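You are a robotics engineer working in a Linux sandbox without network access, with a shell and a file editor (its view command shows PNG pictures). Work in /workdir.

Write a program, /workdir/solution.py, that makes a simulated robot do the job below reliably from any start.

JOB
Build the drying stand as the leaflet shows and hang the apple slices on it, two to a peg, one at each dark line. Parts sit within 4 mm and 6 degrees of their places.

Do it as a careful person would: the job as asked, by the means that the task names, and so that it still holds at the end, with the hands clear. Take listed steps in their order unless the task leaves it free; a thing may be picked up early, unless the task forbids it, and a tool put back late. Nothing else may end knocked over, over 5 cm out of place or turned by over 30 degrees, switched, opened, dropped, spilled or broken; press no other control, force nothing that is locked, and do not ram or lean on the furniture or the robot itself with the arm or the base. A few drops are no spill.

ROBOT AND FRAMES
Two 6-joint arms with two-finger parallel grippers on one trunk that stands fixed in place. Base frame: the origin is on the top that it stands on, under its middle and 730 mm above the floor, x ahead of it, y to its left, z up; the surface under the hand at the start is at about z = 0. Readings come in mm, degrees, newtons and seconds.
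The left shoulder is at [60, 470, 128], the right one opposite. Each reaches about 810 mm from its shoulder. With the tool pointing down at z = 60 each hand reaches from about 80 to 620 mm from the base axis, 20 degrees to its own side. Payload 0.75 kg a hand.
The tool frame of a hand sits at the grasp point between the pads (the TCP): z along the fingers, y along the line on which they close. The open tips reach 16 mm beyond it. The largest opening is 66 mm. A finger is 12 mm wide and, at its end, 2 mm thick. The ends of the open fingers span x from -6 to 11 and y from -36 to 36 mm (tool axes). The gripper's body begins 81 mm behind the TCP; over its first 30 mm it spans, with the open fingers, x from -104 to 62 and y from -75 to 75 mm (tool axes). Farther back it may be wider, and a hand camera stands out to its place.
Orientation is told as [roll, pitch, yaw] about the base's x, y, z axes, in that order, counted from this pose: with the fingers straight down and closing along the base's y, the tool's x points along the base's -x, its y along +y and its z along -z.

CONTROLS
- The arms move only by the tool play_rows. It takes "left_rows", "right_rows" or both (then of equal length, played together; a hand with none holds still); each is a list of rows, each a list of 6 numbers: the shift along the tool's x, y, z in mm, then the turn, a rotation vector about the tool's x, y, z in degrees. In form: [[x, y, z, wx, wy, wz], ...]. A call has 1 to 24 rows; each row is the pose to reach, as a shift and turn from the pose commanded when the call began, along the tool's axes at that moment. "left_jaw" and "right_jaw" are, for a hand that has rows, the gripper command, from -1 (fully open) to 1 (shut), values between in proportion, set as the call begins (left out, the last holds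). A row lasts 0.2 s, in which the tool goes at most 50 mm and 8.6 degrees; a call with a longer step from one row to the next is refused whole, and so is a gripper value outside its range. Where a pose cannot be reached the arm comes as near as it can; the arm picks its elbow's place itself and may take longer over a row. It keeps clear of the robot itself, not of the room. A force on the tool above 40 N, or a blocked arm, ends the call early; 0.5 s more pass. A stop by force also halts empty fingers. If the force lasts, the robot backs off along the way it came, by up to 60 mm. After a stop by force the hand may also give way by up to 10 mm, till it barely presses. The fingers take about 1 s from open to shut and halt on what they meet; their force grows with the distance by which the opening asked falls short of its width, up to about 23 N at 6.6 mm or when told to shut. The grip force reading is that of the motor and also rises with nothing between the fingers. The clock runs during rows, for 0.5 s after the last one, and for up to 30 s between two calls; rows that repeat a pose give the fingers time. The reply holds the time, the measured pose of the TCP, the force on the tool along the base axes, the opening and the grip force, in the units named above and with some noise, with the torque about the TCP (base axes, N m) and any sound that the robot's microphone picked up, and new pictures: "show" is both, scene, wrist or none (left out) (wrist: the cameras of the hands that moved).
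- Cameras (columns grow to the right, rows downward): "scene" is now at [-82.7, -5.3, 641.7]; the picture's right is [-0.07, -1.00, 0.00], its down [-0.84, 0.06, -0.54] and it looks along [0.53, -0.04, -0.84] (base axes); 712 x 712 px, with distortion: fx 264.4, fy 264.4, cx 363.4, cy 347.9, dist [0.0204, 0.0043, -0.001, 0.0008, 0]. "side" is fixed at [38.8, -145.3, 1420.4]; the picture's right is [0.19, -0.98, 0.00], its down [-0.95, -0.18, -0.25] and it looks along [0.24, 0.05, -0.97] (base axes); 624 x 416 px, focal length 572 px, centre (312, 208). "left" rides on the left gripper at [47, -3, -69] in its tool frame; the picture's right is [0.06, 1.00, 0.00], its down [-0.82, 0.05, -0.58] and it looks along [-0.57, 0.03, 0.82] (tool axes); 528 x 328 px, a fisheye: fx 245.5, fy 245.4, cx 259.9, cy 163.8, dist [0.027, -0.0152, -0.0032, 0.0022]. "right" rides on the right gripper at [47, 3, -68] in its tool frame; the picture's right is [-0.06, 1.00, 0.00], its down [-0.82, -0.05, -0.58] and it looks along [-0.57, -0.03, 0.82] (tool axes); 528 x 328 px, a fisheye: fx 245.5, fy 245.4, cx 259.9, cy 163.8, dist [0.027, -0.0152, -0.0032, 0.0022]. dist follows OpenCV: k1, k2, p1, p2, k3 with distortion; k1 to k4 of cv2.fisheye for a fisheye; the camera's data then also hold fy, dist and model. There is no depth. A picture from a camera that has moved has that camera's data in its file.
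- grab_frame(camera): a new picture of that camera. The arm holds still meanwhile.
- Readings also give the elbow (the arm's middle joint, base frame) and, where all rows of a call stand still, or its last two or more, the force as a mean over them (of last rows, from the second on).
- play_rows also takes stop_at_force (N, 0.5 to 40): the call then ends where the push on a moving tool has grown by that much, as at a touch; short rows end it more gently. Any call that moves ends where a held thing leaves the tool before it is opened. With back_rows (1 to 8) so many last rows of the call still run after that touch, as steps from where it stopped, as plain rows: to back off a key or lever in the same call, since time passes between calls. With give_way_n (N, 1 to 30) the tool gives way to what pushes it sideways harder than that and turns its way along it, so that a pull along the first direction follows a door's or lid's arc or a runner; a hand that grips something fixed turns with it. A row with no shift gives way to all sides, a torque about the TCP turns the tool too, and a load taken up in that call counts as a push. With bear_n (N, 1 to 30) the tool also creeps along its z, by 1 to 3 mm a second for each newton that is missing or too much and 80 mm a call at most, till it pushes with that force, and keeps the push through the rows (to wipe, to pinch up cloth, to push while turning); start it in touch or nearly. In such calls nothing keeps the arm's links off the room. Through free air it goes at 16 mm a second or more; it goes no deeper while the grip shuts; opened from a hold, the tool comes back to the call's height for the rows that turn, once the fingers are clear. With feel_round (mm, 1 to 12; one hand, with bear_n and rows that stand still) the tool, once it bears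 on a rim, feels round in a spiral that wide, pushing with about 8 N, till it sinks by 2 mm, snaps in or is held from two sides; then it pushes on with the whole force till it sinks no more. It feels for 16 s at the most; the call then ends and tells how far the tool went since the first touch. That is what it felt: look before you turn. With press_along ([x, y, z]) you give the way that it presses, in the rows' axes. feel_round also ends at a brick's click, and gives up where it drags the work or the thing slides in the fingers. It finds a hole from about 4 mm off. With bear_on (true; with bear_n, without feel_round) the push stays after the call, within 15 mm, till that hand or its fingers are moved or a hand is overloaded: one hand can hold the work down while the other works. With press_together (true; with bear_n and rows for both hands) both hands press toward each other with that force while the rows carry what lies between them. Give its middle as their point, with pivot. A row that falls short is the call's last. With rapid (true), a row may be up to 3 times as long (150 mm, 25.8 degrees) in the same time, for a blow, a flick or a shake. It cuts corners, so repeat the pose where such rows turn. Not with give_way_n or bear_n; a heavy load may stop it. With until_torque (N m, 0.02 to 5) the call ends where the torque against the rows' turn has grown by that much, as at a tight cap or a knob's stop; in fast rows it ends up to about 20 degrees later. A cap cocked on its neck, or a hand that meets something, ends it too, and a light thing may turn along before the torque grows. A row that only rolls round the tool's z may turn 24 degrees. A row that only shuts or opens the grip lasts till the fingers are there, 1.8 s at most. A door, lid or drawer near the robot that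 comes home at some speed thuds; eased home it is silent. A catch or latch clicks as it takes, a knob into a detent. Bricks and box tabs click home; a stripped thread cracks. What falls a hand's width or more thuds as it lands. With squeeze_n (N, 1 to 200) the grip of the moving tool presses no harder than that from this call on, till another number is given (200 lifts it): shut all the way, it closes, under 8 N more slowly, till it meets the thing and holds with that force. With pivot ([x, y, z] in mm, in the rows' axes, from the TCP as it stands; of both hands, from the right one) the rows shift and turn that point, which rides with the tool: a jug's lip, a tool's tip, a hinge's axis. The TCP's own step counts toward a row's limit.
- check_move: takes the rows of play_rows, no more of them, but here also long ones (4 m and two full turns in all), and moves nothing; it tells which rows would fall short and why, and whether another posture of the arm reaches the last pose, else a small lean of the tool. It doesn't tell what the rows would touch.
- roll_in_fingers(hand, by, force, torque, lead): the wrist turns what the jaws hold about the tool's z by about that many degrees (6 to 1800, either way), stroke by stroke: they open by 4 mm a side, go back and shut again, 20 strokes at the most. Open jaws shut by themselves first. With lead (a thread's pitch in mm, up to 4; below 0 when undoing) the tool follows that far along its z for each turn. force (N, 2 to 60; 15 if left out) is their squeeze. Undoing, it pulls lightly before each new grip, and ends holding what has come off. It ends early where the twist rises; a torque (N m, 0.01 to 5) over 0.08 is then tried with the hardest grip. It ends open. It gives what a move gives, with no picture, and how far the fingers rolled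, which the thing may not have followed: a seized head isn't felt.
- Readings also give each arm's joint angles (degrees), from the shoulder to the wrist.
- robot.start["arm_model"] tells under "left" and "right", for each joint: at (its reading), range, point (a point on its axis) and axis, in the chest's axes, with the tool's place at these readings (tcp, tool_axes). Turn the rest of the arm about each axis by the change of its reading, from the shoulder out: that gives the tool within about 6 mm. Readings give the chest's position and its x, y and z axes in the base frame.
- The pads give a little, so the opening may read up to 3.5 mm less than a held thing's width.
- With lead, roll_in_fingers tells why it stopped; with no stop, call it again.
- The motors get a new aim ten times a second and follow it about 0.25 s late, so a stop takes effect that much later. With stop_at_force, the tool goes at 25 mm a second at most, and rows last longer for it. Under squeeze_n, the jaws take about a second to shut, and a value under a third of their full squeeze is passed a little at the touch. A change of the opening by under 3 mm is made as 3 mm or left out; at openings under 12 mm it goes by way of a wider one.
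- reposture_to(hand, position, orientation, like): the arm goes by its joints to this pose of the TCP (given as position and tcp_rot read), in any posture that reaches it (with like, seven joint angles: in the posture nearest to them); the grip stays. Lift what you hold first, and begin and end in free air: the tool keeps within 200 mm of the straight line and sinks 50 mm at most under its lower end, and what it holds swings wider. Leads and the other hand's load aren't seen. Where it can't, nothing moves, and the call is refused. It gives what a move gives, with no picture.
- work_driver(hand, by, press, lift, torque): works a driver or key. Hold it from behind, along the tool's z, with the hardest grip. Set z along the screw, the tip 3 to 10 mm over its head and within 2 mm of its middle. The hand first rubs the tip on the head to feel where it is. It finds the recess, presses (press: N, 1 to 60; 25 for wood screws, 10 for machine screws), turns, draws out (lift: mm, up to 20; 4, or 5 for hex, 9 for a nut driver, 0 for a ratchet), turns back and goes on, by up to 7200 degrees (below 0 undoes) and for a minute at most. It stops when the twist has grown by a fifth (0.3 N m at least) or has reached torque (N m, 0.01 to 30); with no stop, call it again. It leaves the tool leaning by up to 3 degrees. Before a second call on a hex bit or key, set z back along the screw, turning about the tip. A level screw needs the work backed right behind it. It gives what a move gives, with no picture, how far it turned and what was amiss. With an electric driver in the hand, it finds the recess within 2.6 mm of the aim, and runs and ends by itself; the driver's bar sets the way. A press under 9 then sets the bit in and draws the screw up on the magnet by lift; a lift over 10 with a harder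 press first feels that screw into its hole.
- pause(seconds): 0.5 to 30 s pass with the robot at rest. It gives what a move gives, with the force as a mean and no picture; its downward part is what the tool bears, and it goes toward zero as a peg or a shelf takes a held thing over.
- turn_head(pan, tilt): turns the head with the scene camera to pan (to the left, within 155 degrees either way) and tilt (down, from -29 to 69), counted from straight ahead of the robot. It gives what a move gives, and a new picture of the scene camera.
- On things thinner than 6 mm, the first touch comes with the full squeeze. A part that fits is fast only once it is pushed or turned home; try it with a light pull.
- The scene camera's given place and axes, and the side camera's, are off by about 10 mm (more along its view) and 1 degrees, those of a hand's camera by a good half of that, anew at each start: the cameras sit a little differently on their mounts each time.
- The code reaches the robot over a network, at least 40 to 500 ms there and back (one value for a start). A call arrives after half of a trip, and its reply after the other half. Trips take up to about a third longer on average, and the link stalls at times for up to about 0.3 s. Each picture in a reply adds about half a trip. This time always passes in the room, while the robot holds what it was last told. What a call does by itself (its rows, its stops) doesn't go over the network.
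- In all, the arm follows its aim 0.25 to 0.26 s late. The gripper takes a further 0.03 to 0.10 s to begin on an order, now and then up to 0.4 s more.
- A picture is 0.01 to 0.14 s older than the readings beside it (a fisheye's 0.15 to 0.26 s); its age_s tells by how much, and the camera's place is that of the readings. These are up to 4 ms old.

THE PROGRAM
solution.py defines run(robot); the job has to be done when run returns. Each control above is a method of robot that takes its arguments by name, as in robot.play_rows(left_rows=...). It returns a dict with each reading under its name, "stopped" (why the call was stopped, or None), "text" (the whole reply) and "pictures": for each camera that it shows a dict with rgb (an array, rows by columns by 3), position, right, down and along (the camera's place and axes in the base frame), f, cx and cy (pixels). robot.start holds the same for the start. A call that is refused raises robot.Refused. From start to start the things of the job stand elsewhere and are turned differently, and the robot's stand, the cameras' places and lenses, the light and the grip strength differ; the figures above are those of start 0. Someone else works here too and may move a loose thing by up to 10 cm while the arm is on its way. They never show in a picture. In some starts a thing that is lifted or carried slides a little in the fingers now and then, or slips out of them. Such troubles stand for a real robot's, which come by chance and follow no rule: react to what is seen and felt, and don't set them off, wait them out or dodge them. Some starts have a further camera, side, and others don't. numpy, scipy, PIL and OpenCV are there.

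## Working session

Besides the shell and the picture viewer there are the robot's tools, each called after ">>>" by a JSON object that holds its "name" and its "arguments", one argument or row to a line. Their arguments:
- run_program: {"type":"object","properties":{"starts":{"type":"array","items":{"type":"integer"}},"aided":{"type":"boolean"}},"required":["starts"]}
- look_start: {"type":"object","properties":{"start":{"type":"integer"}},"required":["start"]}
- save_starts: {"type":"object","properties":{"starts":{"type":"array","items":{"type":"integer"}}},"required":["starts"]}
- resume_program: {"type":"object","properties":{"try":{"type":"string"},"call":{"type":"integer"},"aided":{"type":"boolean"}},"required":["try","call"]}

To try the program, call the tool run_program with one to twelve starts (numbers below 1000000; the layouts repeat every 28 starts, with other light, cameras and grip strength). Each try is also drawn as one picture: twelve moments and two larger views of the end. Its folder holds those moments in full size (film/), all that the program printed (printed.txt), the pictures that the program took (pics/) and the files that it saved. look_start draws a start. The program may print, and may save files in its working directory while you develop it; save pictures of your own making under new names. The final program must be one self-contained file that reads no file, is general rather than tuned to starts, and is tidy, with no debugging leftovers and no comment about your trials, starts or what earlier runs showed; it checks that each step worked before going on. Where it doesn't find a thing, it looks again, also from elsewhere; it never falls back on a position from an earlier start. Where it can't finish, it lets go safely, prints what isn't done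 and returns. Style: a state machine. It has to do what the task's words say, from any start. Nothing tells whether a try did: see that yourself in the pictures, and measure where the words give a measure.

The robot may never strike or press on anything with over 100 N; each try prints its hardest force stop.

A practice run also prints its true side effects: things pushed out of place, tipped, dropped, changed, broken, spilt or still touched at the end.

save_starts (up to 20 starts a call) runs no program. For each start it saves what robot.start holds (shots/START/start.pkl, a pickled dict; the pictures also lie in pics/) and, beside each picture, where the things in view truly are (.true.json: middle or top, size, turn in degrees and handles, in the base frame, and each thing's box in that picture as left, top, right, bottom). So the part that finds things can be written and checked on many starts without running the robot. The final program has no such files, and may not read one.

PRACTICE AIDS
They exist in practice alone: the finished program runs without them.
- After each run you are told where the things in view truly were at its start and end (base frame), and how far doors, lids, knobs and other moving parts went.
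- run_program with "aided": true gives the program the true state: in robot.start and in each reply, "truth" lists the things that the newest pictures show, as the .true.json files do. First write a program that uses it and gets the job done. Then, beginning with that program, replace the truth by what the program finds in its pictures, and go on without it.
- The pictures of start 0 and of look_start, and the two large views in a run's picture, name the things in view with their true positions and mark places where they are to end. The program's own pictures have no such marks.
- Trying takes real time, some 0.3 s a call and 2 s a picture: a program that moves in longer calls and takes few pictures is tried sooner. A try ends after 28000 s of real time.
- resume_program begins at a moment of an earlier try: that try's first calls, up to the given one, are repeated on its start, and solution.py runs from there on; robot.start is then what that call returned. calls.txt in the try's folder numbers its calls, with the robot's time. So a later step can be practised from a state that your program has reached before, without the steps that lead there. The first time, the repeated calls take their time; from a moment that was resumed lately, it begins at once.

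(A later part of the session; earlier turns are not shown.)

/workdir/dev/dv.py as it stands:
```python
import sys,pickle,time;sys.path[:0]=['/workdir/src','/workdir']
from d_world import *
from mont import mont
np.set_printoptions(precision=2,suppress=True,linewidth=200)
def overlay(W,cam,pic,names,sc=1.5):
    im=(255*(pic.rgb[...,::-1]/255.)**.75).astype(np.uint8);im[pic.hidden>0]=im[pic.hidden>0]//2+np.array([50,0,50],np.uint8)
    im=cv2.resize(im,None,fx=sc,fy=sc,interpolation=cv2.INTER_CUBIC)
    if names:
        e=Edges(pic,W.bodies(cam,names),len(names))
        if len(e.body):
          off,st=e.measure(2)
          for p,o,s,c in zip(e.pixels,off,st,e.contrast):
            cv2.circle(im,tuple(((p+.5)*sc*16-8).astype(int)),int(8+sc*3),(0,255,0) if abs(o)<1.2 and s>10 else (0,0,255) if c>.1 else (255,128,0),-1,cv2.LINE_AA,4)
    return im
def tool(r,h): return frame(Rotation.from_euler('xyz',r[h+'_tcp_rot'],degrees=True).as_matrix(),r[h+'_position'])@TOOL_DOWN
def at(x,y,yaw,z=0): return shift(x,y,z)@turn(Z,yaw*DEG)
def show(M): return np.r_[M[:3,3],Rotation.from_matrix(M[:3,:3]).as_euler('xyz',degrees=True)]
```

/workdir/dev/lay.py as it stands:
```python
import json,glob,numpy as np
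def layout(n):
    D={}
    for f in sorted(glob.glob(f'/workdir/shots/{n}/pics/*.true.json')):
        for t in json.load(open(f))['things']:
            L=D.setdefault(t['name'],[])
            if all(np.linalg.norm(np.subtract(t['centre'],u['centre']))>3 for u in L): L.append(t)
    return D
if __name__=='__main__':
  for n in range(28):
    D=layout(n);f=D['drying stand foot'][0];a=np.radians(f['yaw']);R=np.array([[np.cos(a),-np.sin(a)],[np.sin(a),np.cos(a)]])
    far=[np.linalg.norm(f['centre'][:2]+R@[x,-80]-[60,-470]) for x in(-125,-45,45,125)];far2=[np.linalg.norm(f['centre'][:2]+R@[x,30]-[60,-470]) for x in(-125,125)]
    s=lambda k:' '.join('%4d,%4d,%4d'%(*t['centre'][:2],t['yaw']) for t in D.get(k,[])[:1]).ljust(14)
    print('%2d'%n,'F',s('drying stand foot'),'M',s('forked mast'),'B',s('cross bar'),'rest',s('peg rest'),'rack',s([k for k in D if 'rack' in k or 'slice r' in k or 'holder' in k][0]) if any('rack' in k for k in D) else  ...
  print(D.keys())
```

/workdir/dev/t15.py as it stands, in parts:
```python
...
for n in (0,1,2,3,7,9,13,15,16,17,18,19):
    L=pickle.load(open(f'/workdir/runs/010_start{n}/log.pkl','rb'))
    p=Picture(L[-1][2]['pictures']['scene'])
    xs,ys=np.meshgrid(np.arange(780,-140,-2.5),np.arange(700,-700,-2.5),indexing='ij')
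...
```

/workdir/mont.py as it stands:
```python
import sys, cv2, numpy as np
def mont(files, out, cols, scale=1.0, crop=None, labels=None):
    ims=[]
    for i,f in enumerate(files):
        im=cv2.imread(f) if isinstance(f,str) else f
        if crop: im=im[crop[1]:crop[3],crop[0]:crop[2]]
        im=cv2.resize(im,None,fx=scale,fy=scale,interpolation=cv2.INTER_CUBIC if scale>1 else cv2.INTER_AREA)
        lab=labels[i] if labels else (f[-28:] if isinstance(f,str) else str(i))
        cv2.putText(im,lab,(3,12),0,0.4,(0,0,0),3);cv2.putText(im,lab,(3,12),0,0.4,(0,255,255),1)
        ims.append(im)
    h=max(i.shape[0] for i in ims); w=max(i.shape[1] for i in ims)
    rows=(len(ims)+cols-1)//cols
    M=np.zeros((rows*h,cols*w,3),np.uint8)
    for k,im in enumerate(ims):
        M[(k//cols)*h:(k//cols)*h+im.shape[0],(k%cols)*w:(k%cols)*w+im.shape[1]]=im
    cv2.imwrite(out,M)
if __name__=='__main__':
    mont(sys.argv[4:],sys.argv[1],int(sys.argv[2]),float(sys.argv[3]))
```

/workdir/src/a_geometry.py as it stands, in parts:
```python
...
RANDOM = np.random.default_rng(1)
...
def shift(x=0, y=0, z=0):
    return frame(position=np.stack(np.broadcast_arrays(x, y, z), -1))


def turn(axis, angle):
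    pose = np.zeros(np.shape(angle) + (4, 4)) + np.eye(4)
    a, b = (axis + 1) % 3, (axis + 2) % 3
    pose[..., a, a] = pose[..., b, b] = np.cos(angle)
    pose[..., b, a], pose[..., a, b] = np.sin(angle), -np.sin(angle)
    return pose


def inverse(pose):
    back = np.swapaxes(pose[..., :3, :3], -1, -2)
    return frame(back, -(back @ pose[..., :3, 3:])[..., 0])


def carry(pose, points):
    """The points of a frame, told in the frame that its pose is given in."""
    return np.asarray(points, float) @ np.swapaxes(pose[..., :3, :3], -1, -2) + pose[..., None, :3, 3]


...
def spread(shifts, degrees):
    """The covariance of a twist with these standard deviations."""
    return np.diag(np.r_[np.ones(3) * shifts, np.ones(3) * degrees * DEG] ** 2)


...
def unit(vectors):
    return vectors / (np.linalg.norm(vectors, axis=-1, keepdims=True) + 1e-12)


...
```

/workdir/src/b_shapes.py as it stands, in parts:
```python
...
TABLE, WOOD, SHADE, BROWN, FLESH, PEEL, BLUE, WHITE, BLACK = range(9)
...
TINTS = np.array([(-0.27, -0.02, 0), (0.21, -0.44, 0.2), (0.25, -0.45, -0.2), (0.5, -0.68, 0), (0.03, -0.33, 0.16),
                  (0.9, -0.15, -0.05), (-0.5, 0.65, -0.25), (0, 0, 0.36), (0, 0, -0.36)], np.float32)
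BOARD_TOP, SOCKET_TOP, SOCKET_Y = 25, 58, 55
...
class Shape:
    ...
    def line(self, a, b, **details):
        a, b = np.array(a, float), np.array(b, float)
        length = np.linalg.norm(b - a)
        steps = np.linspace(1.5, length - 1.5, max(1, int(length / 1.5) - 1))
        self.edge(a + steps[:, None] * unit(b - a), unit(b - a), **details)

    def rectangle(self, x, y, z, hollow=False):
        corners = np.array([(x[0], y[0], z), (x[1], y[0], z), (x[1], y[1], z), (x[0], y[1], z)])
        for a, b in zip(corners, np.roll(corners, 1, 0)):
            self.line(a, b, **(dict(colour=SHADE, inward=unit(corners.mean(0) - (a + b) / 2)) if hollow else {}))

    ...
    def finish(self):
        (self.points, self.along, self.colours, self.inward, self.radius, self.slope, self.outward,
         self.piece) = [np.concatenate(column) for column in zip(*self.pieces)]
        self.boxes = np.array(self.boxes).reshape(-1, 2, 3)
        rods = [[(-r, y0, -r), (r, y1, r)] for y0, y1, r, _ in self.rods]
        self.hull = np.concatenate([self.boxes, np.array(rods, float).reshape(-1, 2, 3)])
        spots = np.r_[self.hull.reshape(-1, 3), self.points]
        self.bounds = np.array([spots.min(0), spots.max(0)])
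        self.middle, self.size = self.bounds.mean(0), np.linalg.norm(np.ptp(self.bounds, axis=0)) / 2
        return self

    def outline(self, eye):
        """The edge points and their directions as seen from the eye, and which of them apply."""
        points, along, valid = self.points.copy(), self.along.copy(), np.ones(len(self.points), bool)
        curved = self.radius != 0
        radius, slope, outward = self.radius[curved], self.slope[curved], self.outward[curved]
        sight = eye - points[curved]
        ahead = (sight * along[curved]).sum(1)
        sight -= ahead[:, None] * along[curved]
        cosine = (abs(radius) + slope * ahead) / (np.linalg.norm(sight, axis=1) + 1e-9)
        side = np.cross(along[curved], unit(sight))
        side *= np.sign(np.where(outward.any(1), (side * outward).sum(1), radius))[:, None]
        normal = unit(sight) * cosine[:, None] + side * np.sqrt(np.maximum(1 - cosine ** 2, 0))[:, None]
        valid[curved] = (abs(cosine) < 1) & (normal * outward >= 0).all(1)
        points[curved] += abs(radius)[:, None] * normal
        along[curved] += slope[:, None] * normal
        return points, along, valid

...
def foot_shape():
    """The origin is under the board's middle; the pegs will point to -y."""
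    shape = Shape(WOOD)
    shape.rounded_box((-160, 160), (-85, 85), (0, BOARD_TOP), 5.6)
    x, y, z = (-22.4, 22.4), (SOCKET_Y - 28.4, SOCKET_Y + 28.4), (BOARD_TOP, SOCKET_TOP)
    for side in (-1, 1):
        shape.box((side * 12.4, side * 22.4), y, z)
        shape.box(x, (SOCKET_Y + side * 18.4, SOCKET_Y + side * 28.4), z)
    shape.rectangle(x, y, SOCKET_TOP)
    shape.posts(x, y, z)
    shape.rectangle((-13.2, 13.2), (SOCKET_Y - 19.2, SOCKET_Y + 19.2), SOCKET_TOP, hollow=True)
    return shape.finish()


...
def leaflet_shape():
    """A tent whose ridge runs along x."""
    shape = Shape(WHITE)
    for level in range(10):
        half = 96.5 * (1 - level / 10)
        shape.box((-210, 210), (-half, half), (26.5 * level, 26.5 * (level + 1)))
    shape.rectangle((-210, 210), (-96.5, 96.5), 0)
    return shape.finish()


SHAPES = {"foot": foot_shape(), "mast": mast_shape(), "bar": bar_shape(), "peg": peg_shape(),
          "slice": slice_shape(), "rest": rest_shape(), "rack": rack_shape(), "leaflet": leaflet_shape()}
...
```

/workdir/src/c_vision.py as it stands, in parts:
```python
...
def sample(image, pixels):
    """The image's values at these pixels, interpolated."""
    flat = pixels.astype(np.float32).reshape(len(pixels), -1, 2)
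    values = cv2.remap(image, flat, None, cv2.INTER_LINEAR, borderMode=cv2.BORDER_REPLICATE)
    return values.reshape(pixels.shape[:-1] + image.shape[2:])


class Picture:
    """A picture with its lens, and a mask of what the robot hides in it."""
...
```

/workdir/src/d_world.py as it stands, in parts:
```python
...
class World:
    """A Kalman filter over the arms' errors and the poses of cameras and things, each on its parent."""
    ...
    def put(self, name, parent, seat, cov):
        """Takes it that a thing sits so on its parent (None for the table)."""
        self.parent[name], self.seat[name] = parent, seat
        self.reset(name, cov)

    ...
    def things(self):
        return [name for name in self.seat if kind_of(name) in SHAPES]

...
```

View /workdir/v/a.png

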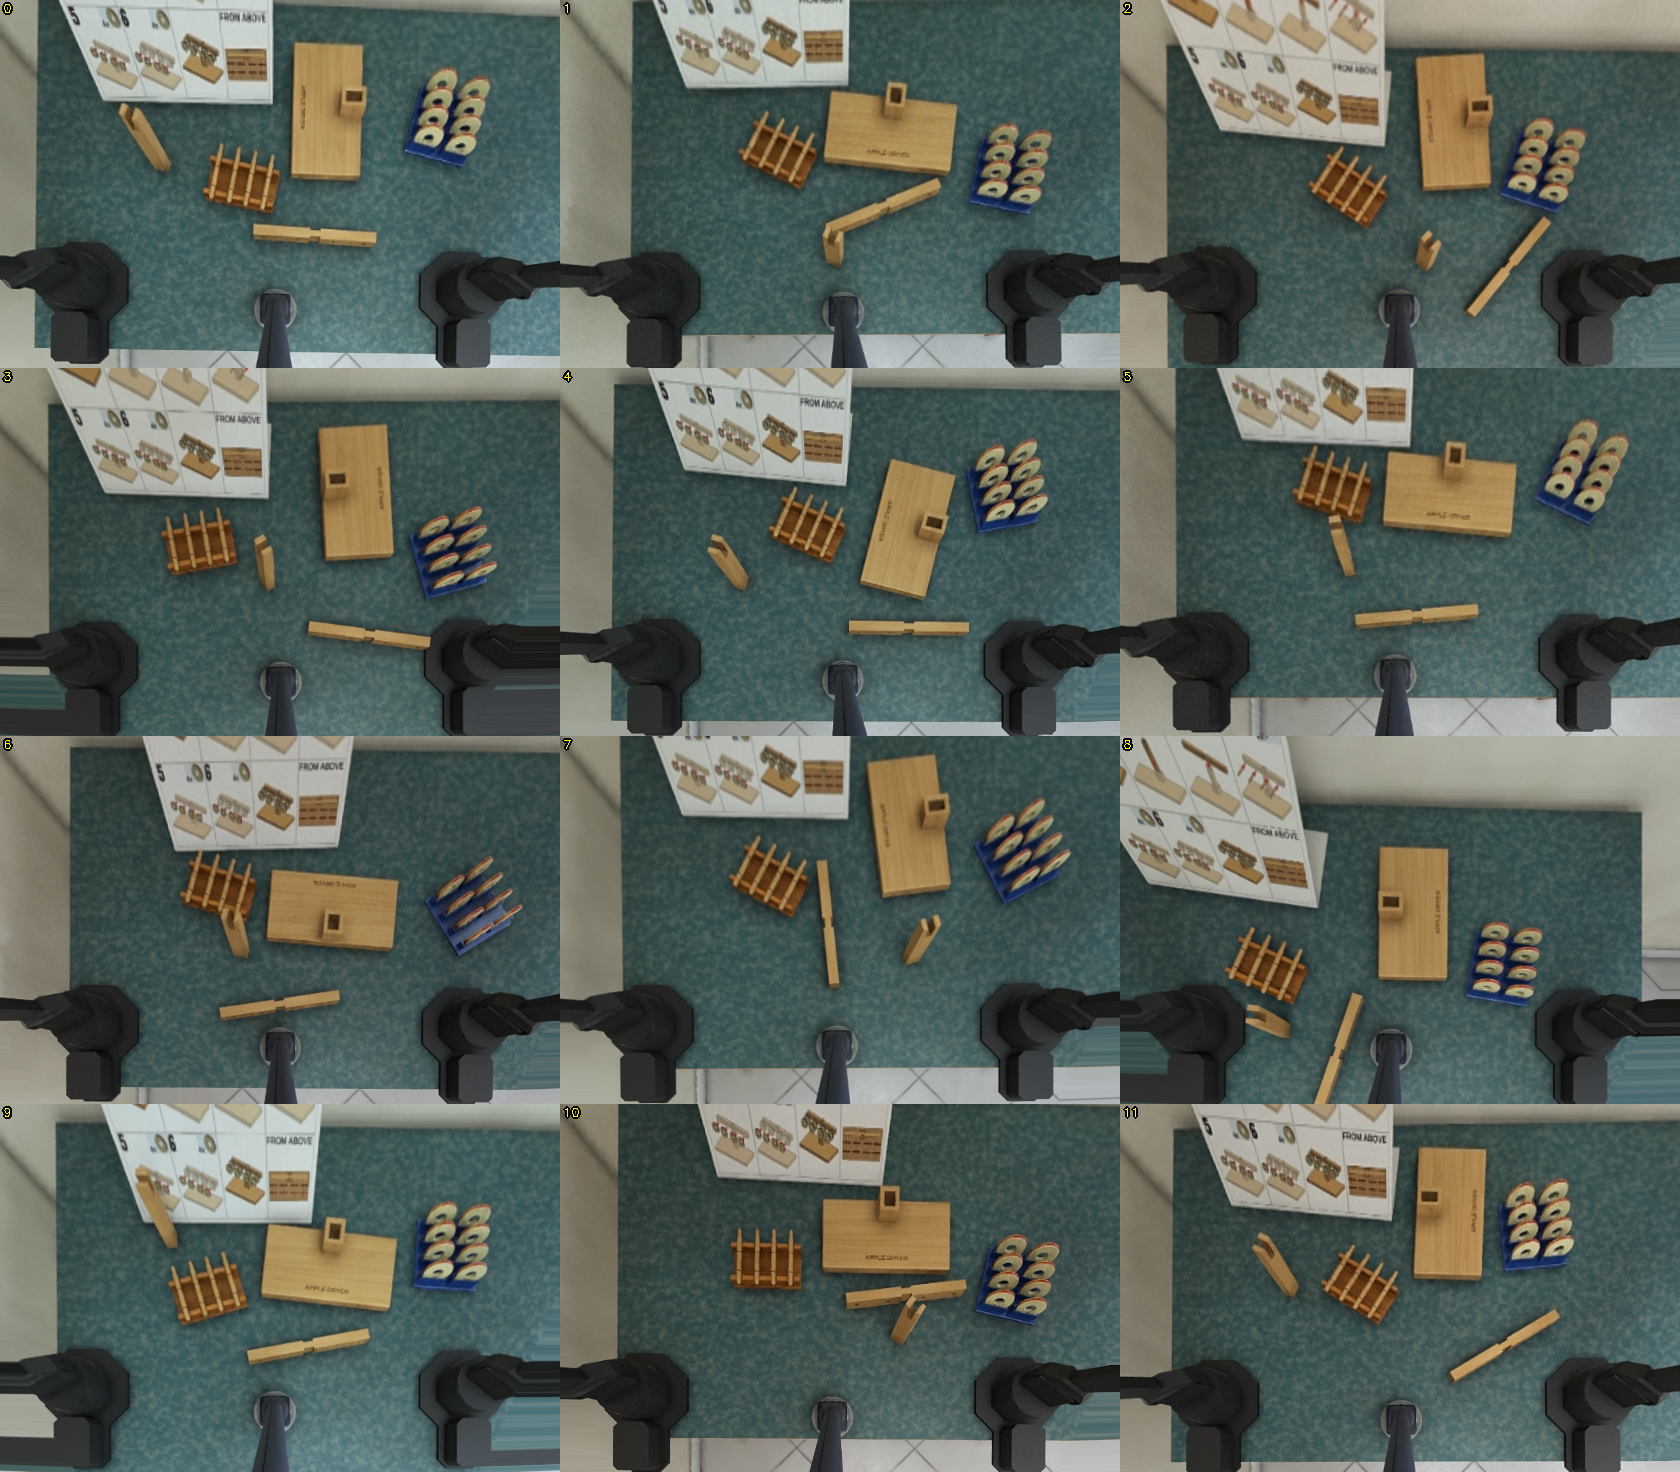

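```bash
cd /workdir; python - <<'E'
import re
s=open('src/b_shapes.py').read()
s=s.replace('''    shape.rectangle((-13.2, 13.2), (SOCKET_Y - 19.2, SOCKET_Y + 19.2), SOCKET_TOP, hollow=True)
''','''    shape.rectangle((-14.2, 14.2), (SOCKET_Y - 20.2, SOCKET_Y + 20.2), SOCKET_TOP)
    shape.rectangle((-12.4, 12.4), (SOCKET_Y - 18.4, SOCKET_Y + 18.4), SOCKET_TOP - 2, hollow=True)
''')
s=s.replace('''        shape.box((side * 12.4, side * 22.4), y, z)
        shape.box(x, (SOCKET_Y + side * 18.4, SOCKET_Y + side * 28.4), z)
''','''        for chamfer in (0, 1.8):
            height = (BOARD_TOP, SOCKET_TOP - 2 + chamfer / 0.9)
            shape.box((side * (12.4 + chamfer), side * 22.4), y, height)
            shape.box(x, (SOCKET_Y + side * (18.4 + chamfer), SOCKET_Y + side * 28.4), height)
''')
s=s.replace('''        self.middle, self.size = self.bounds.mean(0), np.linalg.norm(np.ptp(self.bounds, axis=0)) / 2
        return self
''','''        self.middle, self.size = self.bounds.mean(0), np.linalg.norm(np.ptp(self.bounds, axis=0)) / 2
        return self

    def distance(self, points):
        """How far points lie outside the solids; below zero inside."""
        points = points[..., None, :]
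        beyond = [np.maximum(self.boxes[:, 0] - points, points - self.boxes[:, 1])]
        for y0, y1, radius, core in self.rods:
            spoke = np.hypot(points[..., X], points[..., Z])
            beyond.append(np.stack([np.maximum(spoke - radius, core - spoke if core else -radius),
                                    np.maximum(y0 - points[..., Y], points[..., Y] - y1), 0 * spoke - radius], -1))
        beyond = np.concatenate(beyond, -2)
        return (np.linalg.norm(np.maximum(beyond, 0), axis=-1) + np.minimum(beyond.max(-1), 0)).min(-1)

    def filling(self, count):
        """Points spread at random through the solids."""
        points = RANDOM.uniform(*self.bounds, (30 * count, 3))
        return points[self.distance(points) < 0][:count]
''')
open('src/b_shapes.py','w').write(s)
E
cat > src/e_search.py <<'E'
from d_world import *

# ---------------------------------------------------------------- finding things afresh

class Search:
    """Finds things anywhere in a picture by their colours; what is known already is blanked out."""

    def __init__(self, picture, eye):
        self.picture, self.eye = picture, eye
        tints = picture.tints(0.6)
        table = np.linalg.norm((tints - TINTS[TABLE])[..., :2], axis=-1) < 0.15
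        tints = tints + TINTS[TABLE] - np.median(tints[table] if table.any() else TINTS[:1], 0)
        self.colours = np.argmin([((tints - colour) ** 2).sum(-1) for colour in TINTS], 0)
        self.open = picture.hidden == 0

    def pixels(self, points):
        return self.picture.pixels(carry(inverse(self.eye), points))

    def on_level(self, pixels, height):
        rays = self.picture.rays(pixels) @ self.eye[:3, :3].T
        return self.eye[:3, 3] + rays * ((height - self.eye[Z, 3]) / np.minimum(rays[:, Z], -0.05))[:, None]

    def table_outline(self):
        """The corners of the table top, as far as the picture shows it."""
        table = cv2.morphologyEx((self.colours == TABLE).astype(np.uint8), cv2.MORPH_OPEN, np.ones((5, 5)))
        _, labels, stats, _ = cv2.connectedComponentsWithStats(table)
        areas = stats[:, cv2.CC_STAT_AREA] * (np.arange(len(stats)) > 0)
        rows, columns = np.nonzero((areas > 0.05 * areas.max())[labels])
        spots = self.on_level(np.c_[columns, rows][::3], 0)[:, :2]
        return cv2.boxPoints(cv2.minAreaRect(spots.astype(np.float32)))

    def keep_to(self, outline):
        rows, columns = np.mgrid[:self.open.shape[0]:4, :self.open.shape[1]:4]
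        spots = self.on_level(np.c_[columns.ravel(), rows.ravel()], 0)
        inside = (inside_outline(outline, spots) > 0).reshape(rows.shape).astype(np.uint8)
        self.open &= cv2.resize(inside, self.open.shape[::-1]) > 0

    def blank(self, shape, pose):
        mask = np.zeros(self.open.shape, np.uint8)
        for box in shape.hull:
            corners = self.pixels(carry(pose, list(itertools.product(*box.T))))
            cv2.fillConvexPoly(mask, cv2.convexHull(np.clip(corners, -3000, 3000).round().astype(np.int32)), 1)
        self.open &= cv2.dilate(mask, np.ones((3, 3))) == 0

    def find(self, shape, lying, count=1):
        """The best places (score, pose) for a shape that lies so on the table, shifted and turned on it."""
        own = np.isin(self.colours, LOOKALIKES.get(shape.colour, shape.colour)) & self.open
        odds = own.astype(np.float32) - (self.colours == TABLE) * (self.picture.hidden == 0)
        rows, columns = np.nonzero(own)
        if len(rows) < 10:
            return []
        middle = carry(lying, [shape.middle])[0]
        lying = shift(-middle[X], -middle[Y]) @ lying
        points = carry(lying, shape.filling(150))
        seeds = self.on_level(np.c_[columns, rows][RANDOM.integers(len(rows), size=2500)], middle[Z])
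        tries = np.c_[seeds[:, :2], RANDOM.uniform(-np.pi, np.pi, len(seeds)) * shape.size]
        for scale in (20, 10, 6, 3, 2, 1):
            poses = shift(tries[:, X], tries[:, Y]) @ turn(Z, tries[:, 2] / shape.size)
            score = sample(cv2.GaussianBlur(odds, (0, 0), 0.6 + 0.1 * scale), self.pixels(carry(poses, points))).mean(1)
            best = distinct(tries[:, :2], score, 2 * scale if scale > 1 else 25, 25)
            tries = np.r_[tries[best], np.repeat(tries[best], 30, 0) + RANDOM.normal(0, scale, (30 * len(best), 3))]
        return [(score[i], poses[i] @ lying) for i in best[:count]]


LOOKALIKES = {WOOD: (WOOD, SHADE, FLESH), FLESH: (FLESH, PEEL, WOOD), WHITE: (WHITE, FLESH)}


def distinct(places, scores, apart, count):
    """The numbers of the best scores whose places lie apart from each other."""
    chosen, scores = [], scores.copy()
    while len(chosen) < count and scores.max() > -np.inf:
        chosen.append(scores.argmax())
        scores[np.linalg.norm(places - places[chosen[-1]], axis=1) < apart] = -np.inf
    return chosen


def inside_outline(outline, points):
    """How far points lie inside each side of a convex outline, at the least."""
    sides = unit(np.roll(outline, 1, 0) - outline) @ np.array([[0, 1.0], [-1, 0]])
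    sides *= np.sign(((outline.mean(0) - outline) * sides).sum(1))[:, None]
    return ((points[..., None, :2] - outline) * sides).sum(-1).min(-1)
E
cat > dev/t16.py <<'E'
from dv import *
from e_search import *
from lay import layout
ims=[]
NM={'foot':'drying stand foot','mast':'forked mast','bar':'cross bar','rest':'peg rest','rack':'slice rack'}
for n in (0,1,2,3,7,9,13,15,16,17,18,19):
    L=pickle.load(open(f'/workdir/runs/010_start{n}/log.pkl','rb'))
    p=Picture(L[-1][2]['pictures']['scene']);t=time.time()
    W=World();W.head=p.pose;W.put('scene','head',np.eye(4),spread((7,7,12),.8))
    S=Search(p,p.pose);o=S.table_outline();S.keep_to(o);D=layout(n);out=[]
    for k in('foot','leaflet','rack','rest','bar','mast'):
        f=S.find(SHAPES[k],shift(z=-SHAPES[k].bounds[0,2]),3)
        s,M=f[0];S.blank(SHAPES[k],M);W.put(k,None,M,spread((6,6,.1),(.05,.05,3)))
        e=''
        if NM.get(k) in D:
            tr=D[NM[k]][0];e='(%.0f %.0f %.0f)'%(*(M[:2,3]-tr['centre'][:2]),(show(M)[5]-tr['yaw']+90)%180-90)
        out.append('%s %.2f/%.2f %s'%(k,s,f[1][0],e))
    print(n,'%.1fs'%(time.time()-t),*out,o.min(0).round(),o.max(0).round())
    im=overlay(W,'scene',p,W.things(),1.5);ims.append(im[330:800,150:900])
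mont(ims,'/workdir/v/a.png',3,.9)
E
cd dev; python t16.py
```

```text
Traceback (most recent call last):
  File "/workdir/dev/t16.py", line 17, in <module>
    out.append('%s %.2f/%.2f %s'%(k,s,f[1][0],e))
                                      ~^^^
IndexError: list index out of range
```

View /workdir/v/a.png

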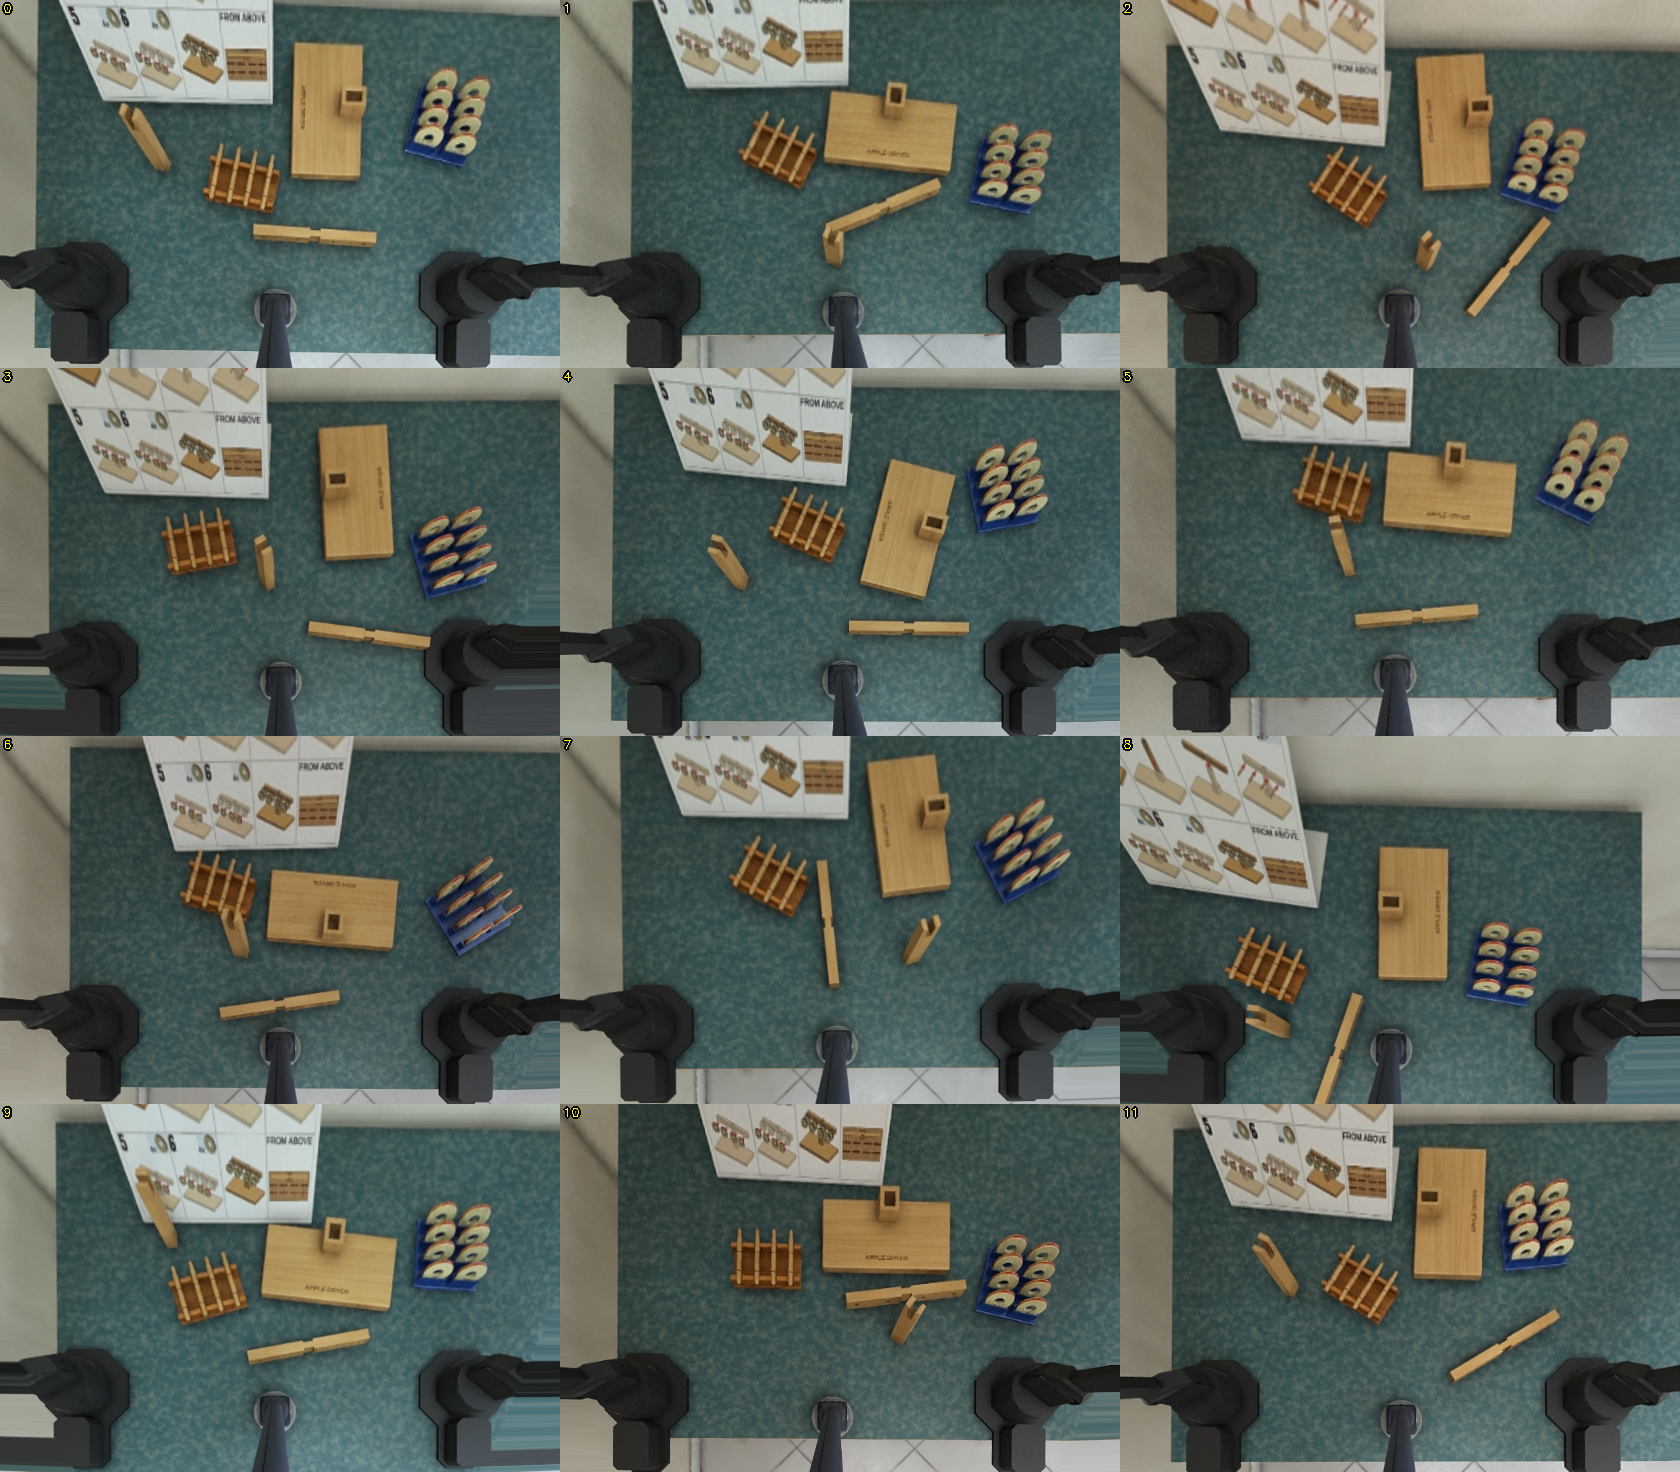

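```bash
cd /workdir/dev; sed -i 's/f\[1\]\[0\]/f[-1][0]/' t16.py; python t16.py
```

```text
0 0.8s foot 1.00/1.00 (3 2 -1) leaflet 1.00/1.00  rack 0.26/0.26  rest 0.72/0.72 (5 5 -4) bar 0.99/0.80 (-0 11 -2) mast 0.98/0.95 (28 17 -34) [-425. -802.] [821. 670.]
1 0.8s foot 0.99/0.99 (-5 -4 -0) leaflet 1.00/1.00  rack 0.20/0.13  rest 0.73/0.73 (-13 -5 1) bar 1.00/0.96 (-10 1 1) mast 0.94/0.94 (-10 -13 -65) [-385. -855.] [812. 543.]
2 0.7s foot 0.99/0.98 (-1 -6 -1) leaflet 1.00/1.00  rack 0.22/0.22  rest 0.73/0.61 (-1 -4 -4) bar 1.00/0.89 (-3 8 -0) mast 1.00/1.00 (1 3 -20) [-366. -790.] [686. 605.]
3 0.7s foot 1.00/1.00 (-6 -3 -2) leaflet 1.00/1.00  rack 0.35/0.26  rest 0.81/0.81 (-15 -1 -3) bar 1.00/0.94 (-9 -3 0) mast 1.00/0.91 (-9 -0 -1) [-288. -798.] [723. 596.]
7 0.7s foot 0.97/0.91 (0 -9 1) leaflet 1.00/1.00  rack 0.24/0.20  rest 0.69/0.42 (-12 -5 -5) bar 0.99/0.84 (-6 -4 -1) mast 0.97/0.90 (-3 -13 30) [-349. -793.] [761. 591.]
9 0.7s foot 0.99/0.96 (4 12 2) leaflet 1.00/1.00  rack 0.13/0.13  rest 0.78/0.78 (11 18 -5) bar 1.00/0.82 (10 16 -1) mast 0.98/0.88 (17 16 -2) [-402. -827.] [855. 586.]
13 0.7s foot 0.98/0.98 (-4 -2 -3) leaflet 1.00/1.00  rack 0.04/-0.05 (4 12 70) rest 0.73/0.73  bar 0.98/0.86 (-3 -1 1) mast 0.84/0.71 (-17 -5 -38) [-354. -838.] [777. 552.]
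15 0.7s foot 0.99/0.98 (-3 0 -1) leaflet 0.63/0.59  rack 0.39/0.28  rest 0.76/0.76 (-0 11 -0) bar 1.00/0.90 (7 10 -0) mast 0.93/0.76 (-0 2 30) [-132. -837.] [841. 564.]
16 0.7s foot 1.00/0.95 (-8 19 -2) leaflet 1.00/0.98  rack 0.26/0.25  rest 0.76/0.56  bar 1.00/0.91 (-8 25 0) mast 1.00/1.00 (-5 25 -8) [-322. -628.] [646. 807.]
17 0.7s foot 1.00/0.92 (16 11 1) leaflet 1.00/1.00  rack 0.29/0.20  rest 0.72/0.65  bar 1.00/0.92 (9 12 -1) mast 1.00/0.98 (16 16 -2) [-308. -831.] [758. 590.]
18 0.7s foot 0.98/0.98 (-9 13 1) leaflet 0.58/0.56  rack 0.33/0.24  rest 0.77/0.77 (-7 20 -4) bar 0.97/0.84 (-9 21 -1) mast 0.93/0.76 (-8 21 77) [-153. -817.] [836. 594.]
19 0.7s foot 0.98/0.96 (-11 -1 -2) leaflet 1.00/1.00  rack 0.25/0.21  rest 0.69/0.69 (-22 -1 -2) bar 0.99/0.83 (-10 -3 -1) mast 0.98/0.89 (-23 -17 53) [-400. -815.] [767. 598.]
```

```bash
cd /workdir/dev; cat > t17.py <<'E'
from dv import *
from e_search import *
ims=[]
pal=np.array([(120,110,40),(90,170,220),(30,70,110),(0,90,200),(170,230,230),(0,0,255),(255,0,0),(255,255,255),(0,0,0)],np.uint8)
for n in (0,13,15,17):
    L=pickle.load(open(f'/workdir/runs/010_start{n}/log.pkl','rb'))
    p=Picture(L[-1][2]['pictures']['scene']);S=Search(p,p.pose)
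    ims+=[p.rgb[150:600,::1,::-1].astype(np.uint8),pal[S.colours][150:600]]
mont(ims,'/workdir/v/a.png',2,.9)
E
python t17.py
```

```text
(no output)
```

View /workdir/v/a.png

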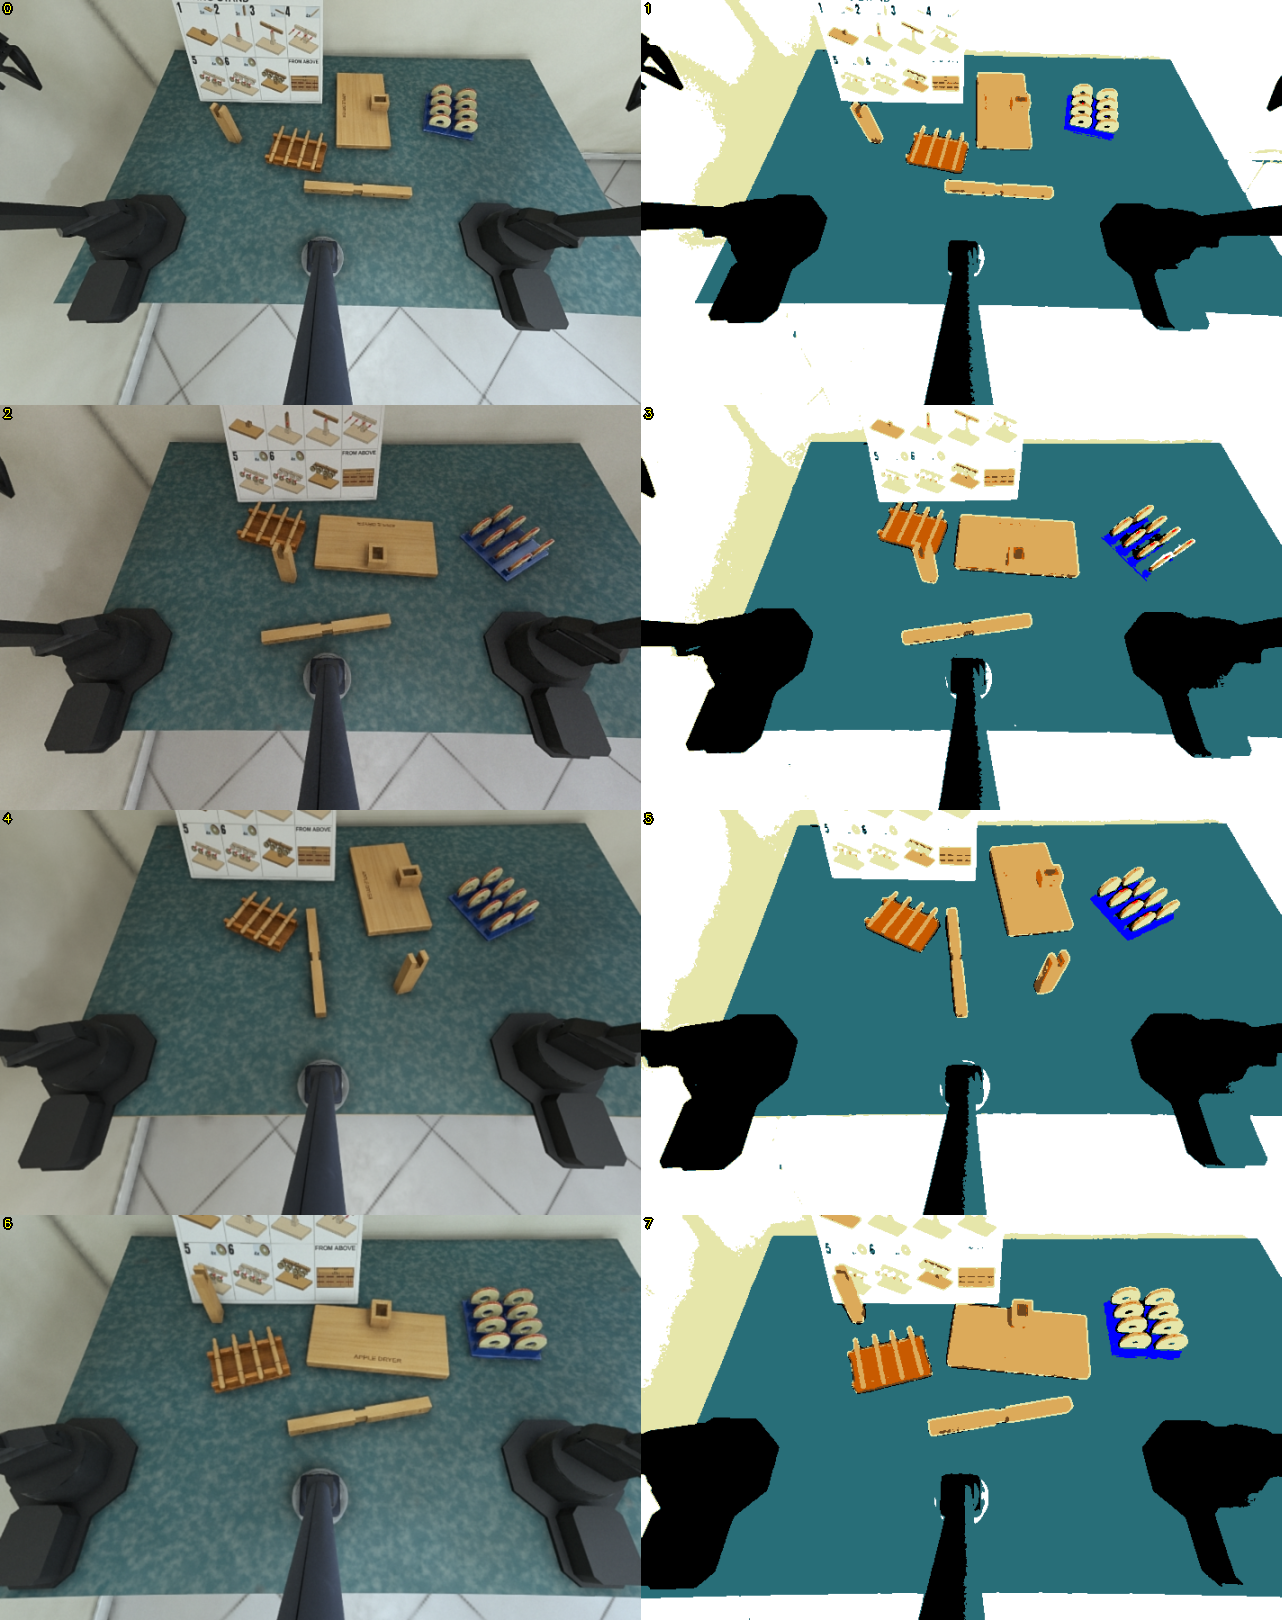

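```bash
cd /workdir; python - <<'E'
s=open('src/e_search.py').read()
s=s.replace('''        self.colours = np.argmin([((tints - colour) ** 2).sum(-1) for colour in TINTS], 0)
''','''        colours, samples = zip(*enumerate(TINTS), *MORE_TINTS)
        self.colours = np.array(colours)[np.argmin([((tints - np.float32(s)) ** 2).sum(-1) for s in samples], 0)]
''')
s=s.replace('''LOOKALIKES = {WOOD: (WOOD, SHADE, FLESH), FLESH: (FLESH, PEEL, WOOD), WHITE: (WHITE, FLESH)}


''','')
s=s.replace('''class Search:''','''MORE_TINTS = ((BLUE, (-0.3, 0.36, 0.05)), (BLACK, (-0.04, 0.12, -0.12)))
LOOKALIKES = {WOOD: (SHADE, FLESH), FLESH: (PEEL, WOOD), WHITE: (FLESH, WOOD), BLUE: (FLESH, PEEL), BROWN: (WOOD, SHADE)}


class Search:''')
s=s.replace('''        own = np.isin(self.colours, LOOKALIKES.get(shape.colour, shape.colour)) & self.open
        odds = own.astype(np.float32) - (self.colours == TABLE) * (self.picture.hidden == 0)
''','''        own = (self.colours == shape.colour) & self.open
        odds = (own + np.float32(0.6) * np.isin(self.colours, LOOKALIKES[shape.colour]) * self.open
                - (self.colours == TABLE) * (self.picture.hidden == 0))
''')
s=s.replace('''        points = carry(lying, shape.filling(150))
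''','''        points = carry(lying, np.r_[shape.filling(80), RANDOM.choice(shape.points, 80)])
''')
s=s.replace('''        table = cv2.morphologyEx((self.colours == TABLE).astype(np.uint8), cv2.MORPH_OPEN, np.ones((5, 5)))''','''        table = cv2.morphologyEx((self.colours == TABLE).astype(np.uint8), cv2.MORPH_OPEN, np.ones((9, 9)))''')
open('src/e_search.py','w').write(s)
s=open('src/b_shapes.py').read()
s=s.replace('''    shape.rectangle((-210, 210), (-96.5, 96.5), 0)
''','''    shape.rectangle((-210, 210), (-96.5, 96.5), 0)
    for x, y in itertools.product((-210, 210), (-96.5, 96.5)):
        shape.line((x, y, 0), (x, 0, 265))
''')
open('src/b_shapes.py','w').write(s)
E
cd dev; sed -i "s/out.append('%s %.2f\/%.2f %s'%(k,s,f\[-1\]\[0\],e))/out.append('%s %.2f %s'%(k,s,e if k!='leaflet' else show(M)[[0,1,5]].round()))/" t16.py; python t16.py
```

```text
0 0.8s foot 0.96 (3 6 -1) leaflet 0.48 [ 613.  351. -150.] rack 0.59  rest 0.88 (10 12 -0) bar 0.86 (1 10 -2) mast 0.48 (224 -102 -50) [-111. -786.] [810. 635.]
1 0.8s foot 0.97 (-13 -2 1) leaflet 0.39 [ 613.  193. -124.] rack 0.60  rest 0.78 (-13 -7 -2) bar 0.93 (-9 -2 1) mast 0.71 (-10 -4 -53) [ -59. -851.] [811. 541.]
2 0.7s foot 0.97 (4 -1 -2) leaflet 0.57 [ 489.  251. -131.] rack 0.57  rest 0.41 (2 2 0) bar 0.79 (3 3 -0) mast 0.75 (-3 5 -74) [-200. -788.] [686. 603.]
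3 0.8s foot 0.96 (-10 0 -0) leaflet 0.46 [ 554.  266. -132.] rack 0.70  rest 0.72 (-10 -0 0) bar 0.89 (-8 -4 0) mast 0.84 (-12 3 -21) [-162. -798.] [723. 596.]
7 0.7s foot 0.95 (-13 -4 -0) leaflet 0.46 [585. 203.  58.] rack 0.60  rest 0.67 (-9 -7 -2) bar 0.80 (-6 3 -1) mast 0.83 (-17 -13 55) [-109. -787.] [759. 587.]
9 0.7s foot 1.00 (12 14 0) leaflet 0.52 [ 622.  194. -128.] rack 0.52  rest 0.44 (14 14 -3) bar 0.85 (9 12 0) mast 0.82 (13 15 7) [ -47. -829.] [854. 580.]
13 0.7s foot 0.94 (-6 -1 0) leaflet 0.60 [629.  67. -86.] rack 0.48 (-8 8 1) rest 0.82  bar 0.84 (-3 -1 0) mast 0.73 (-2 1 -56) [-110. -838.] [776. 548.]
15 0.7s foot 0.97 (6 11 1) leaflet 0.48 [ 625.  201. -126.] rack 0.66  rest 0.71 (-0 10 -0) bar 0.82 (3 10 -1) mast 0.73 (1 6 64) [ -51. -842.] [845. 565.]
16 0.7s foot 0.98 (-4 20 -0) leaflet 0.62 [ 492.  411. -100.] rack 0.62  rest 0.90  bar 0.89 (-6 25 0) mast 0.81 (-4 34 79) [-260. -623.] [629. 793.]
17 0.7s foot 0.99 (11 16 0) leaflet 0.58 [622. 141.  83.] rack 0.64  rest 0.89  bar 0.84 (8 12 -1) mast 0.59 (13 21 24) [-155. -830.] [755. 583.]
18 0.8s foot 0.96 (-6 18 -4) leaflet 0.41 [ 608.  108. -131.] rack 0.54  rest 0.85 (-6 17 1) bar 0.78 (-11 16 -1) mast 0.84 (-3 18 -81) [ -65. -811.] [831. 578.]
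19 0.7s foot 0.94 (-17 0 -1) leaflet 0.37 [540. 155.  40.] rack 0.62  rest 0.58 (-16 -2 -2) bar 0.83 (-14 1 0) mast 0.84 (-22 -9 60) [-115. -804.] [762. 587.]
```

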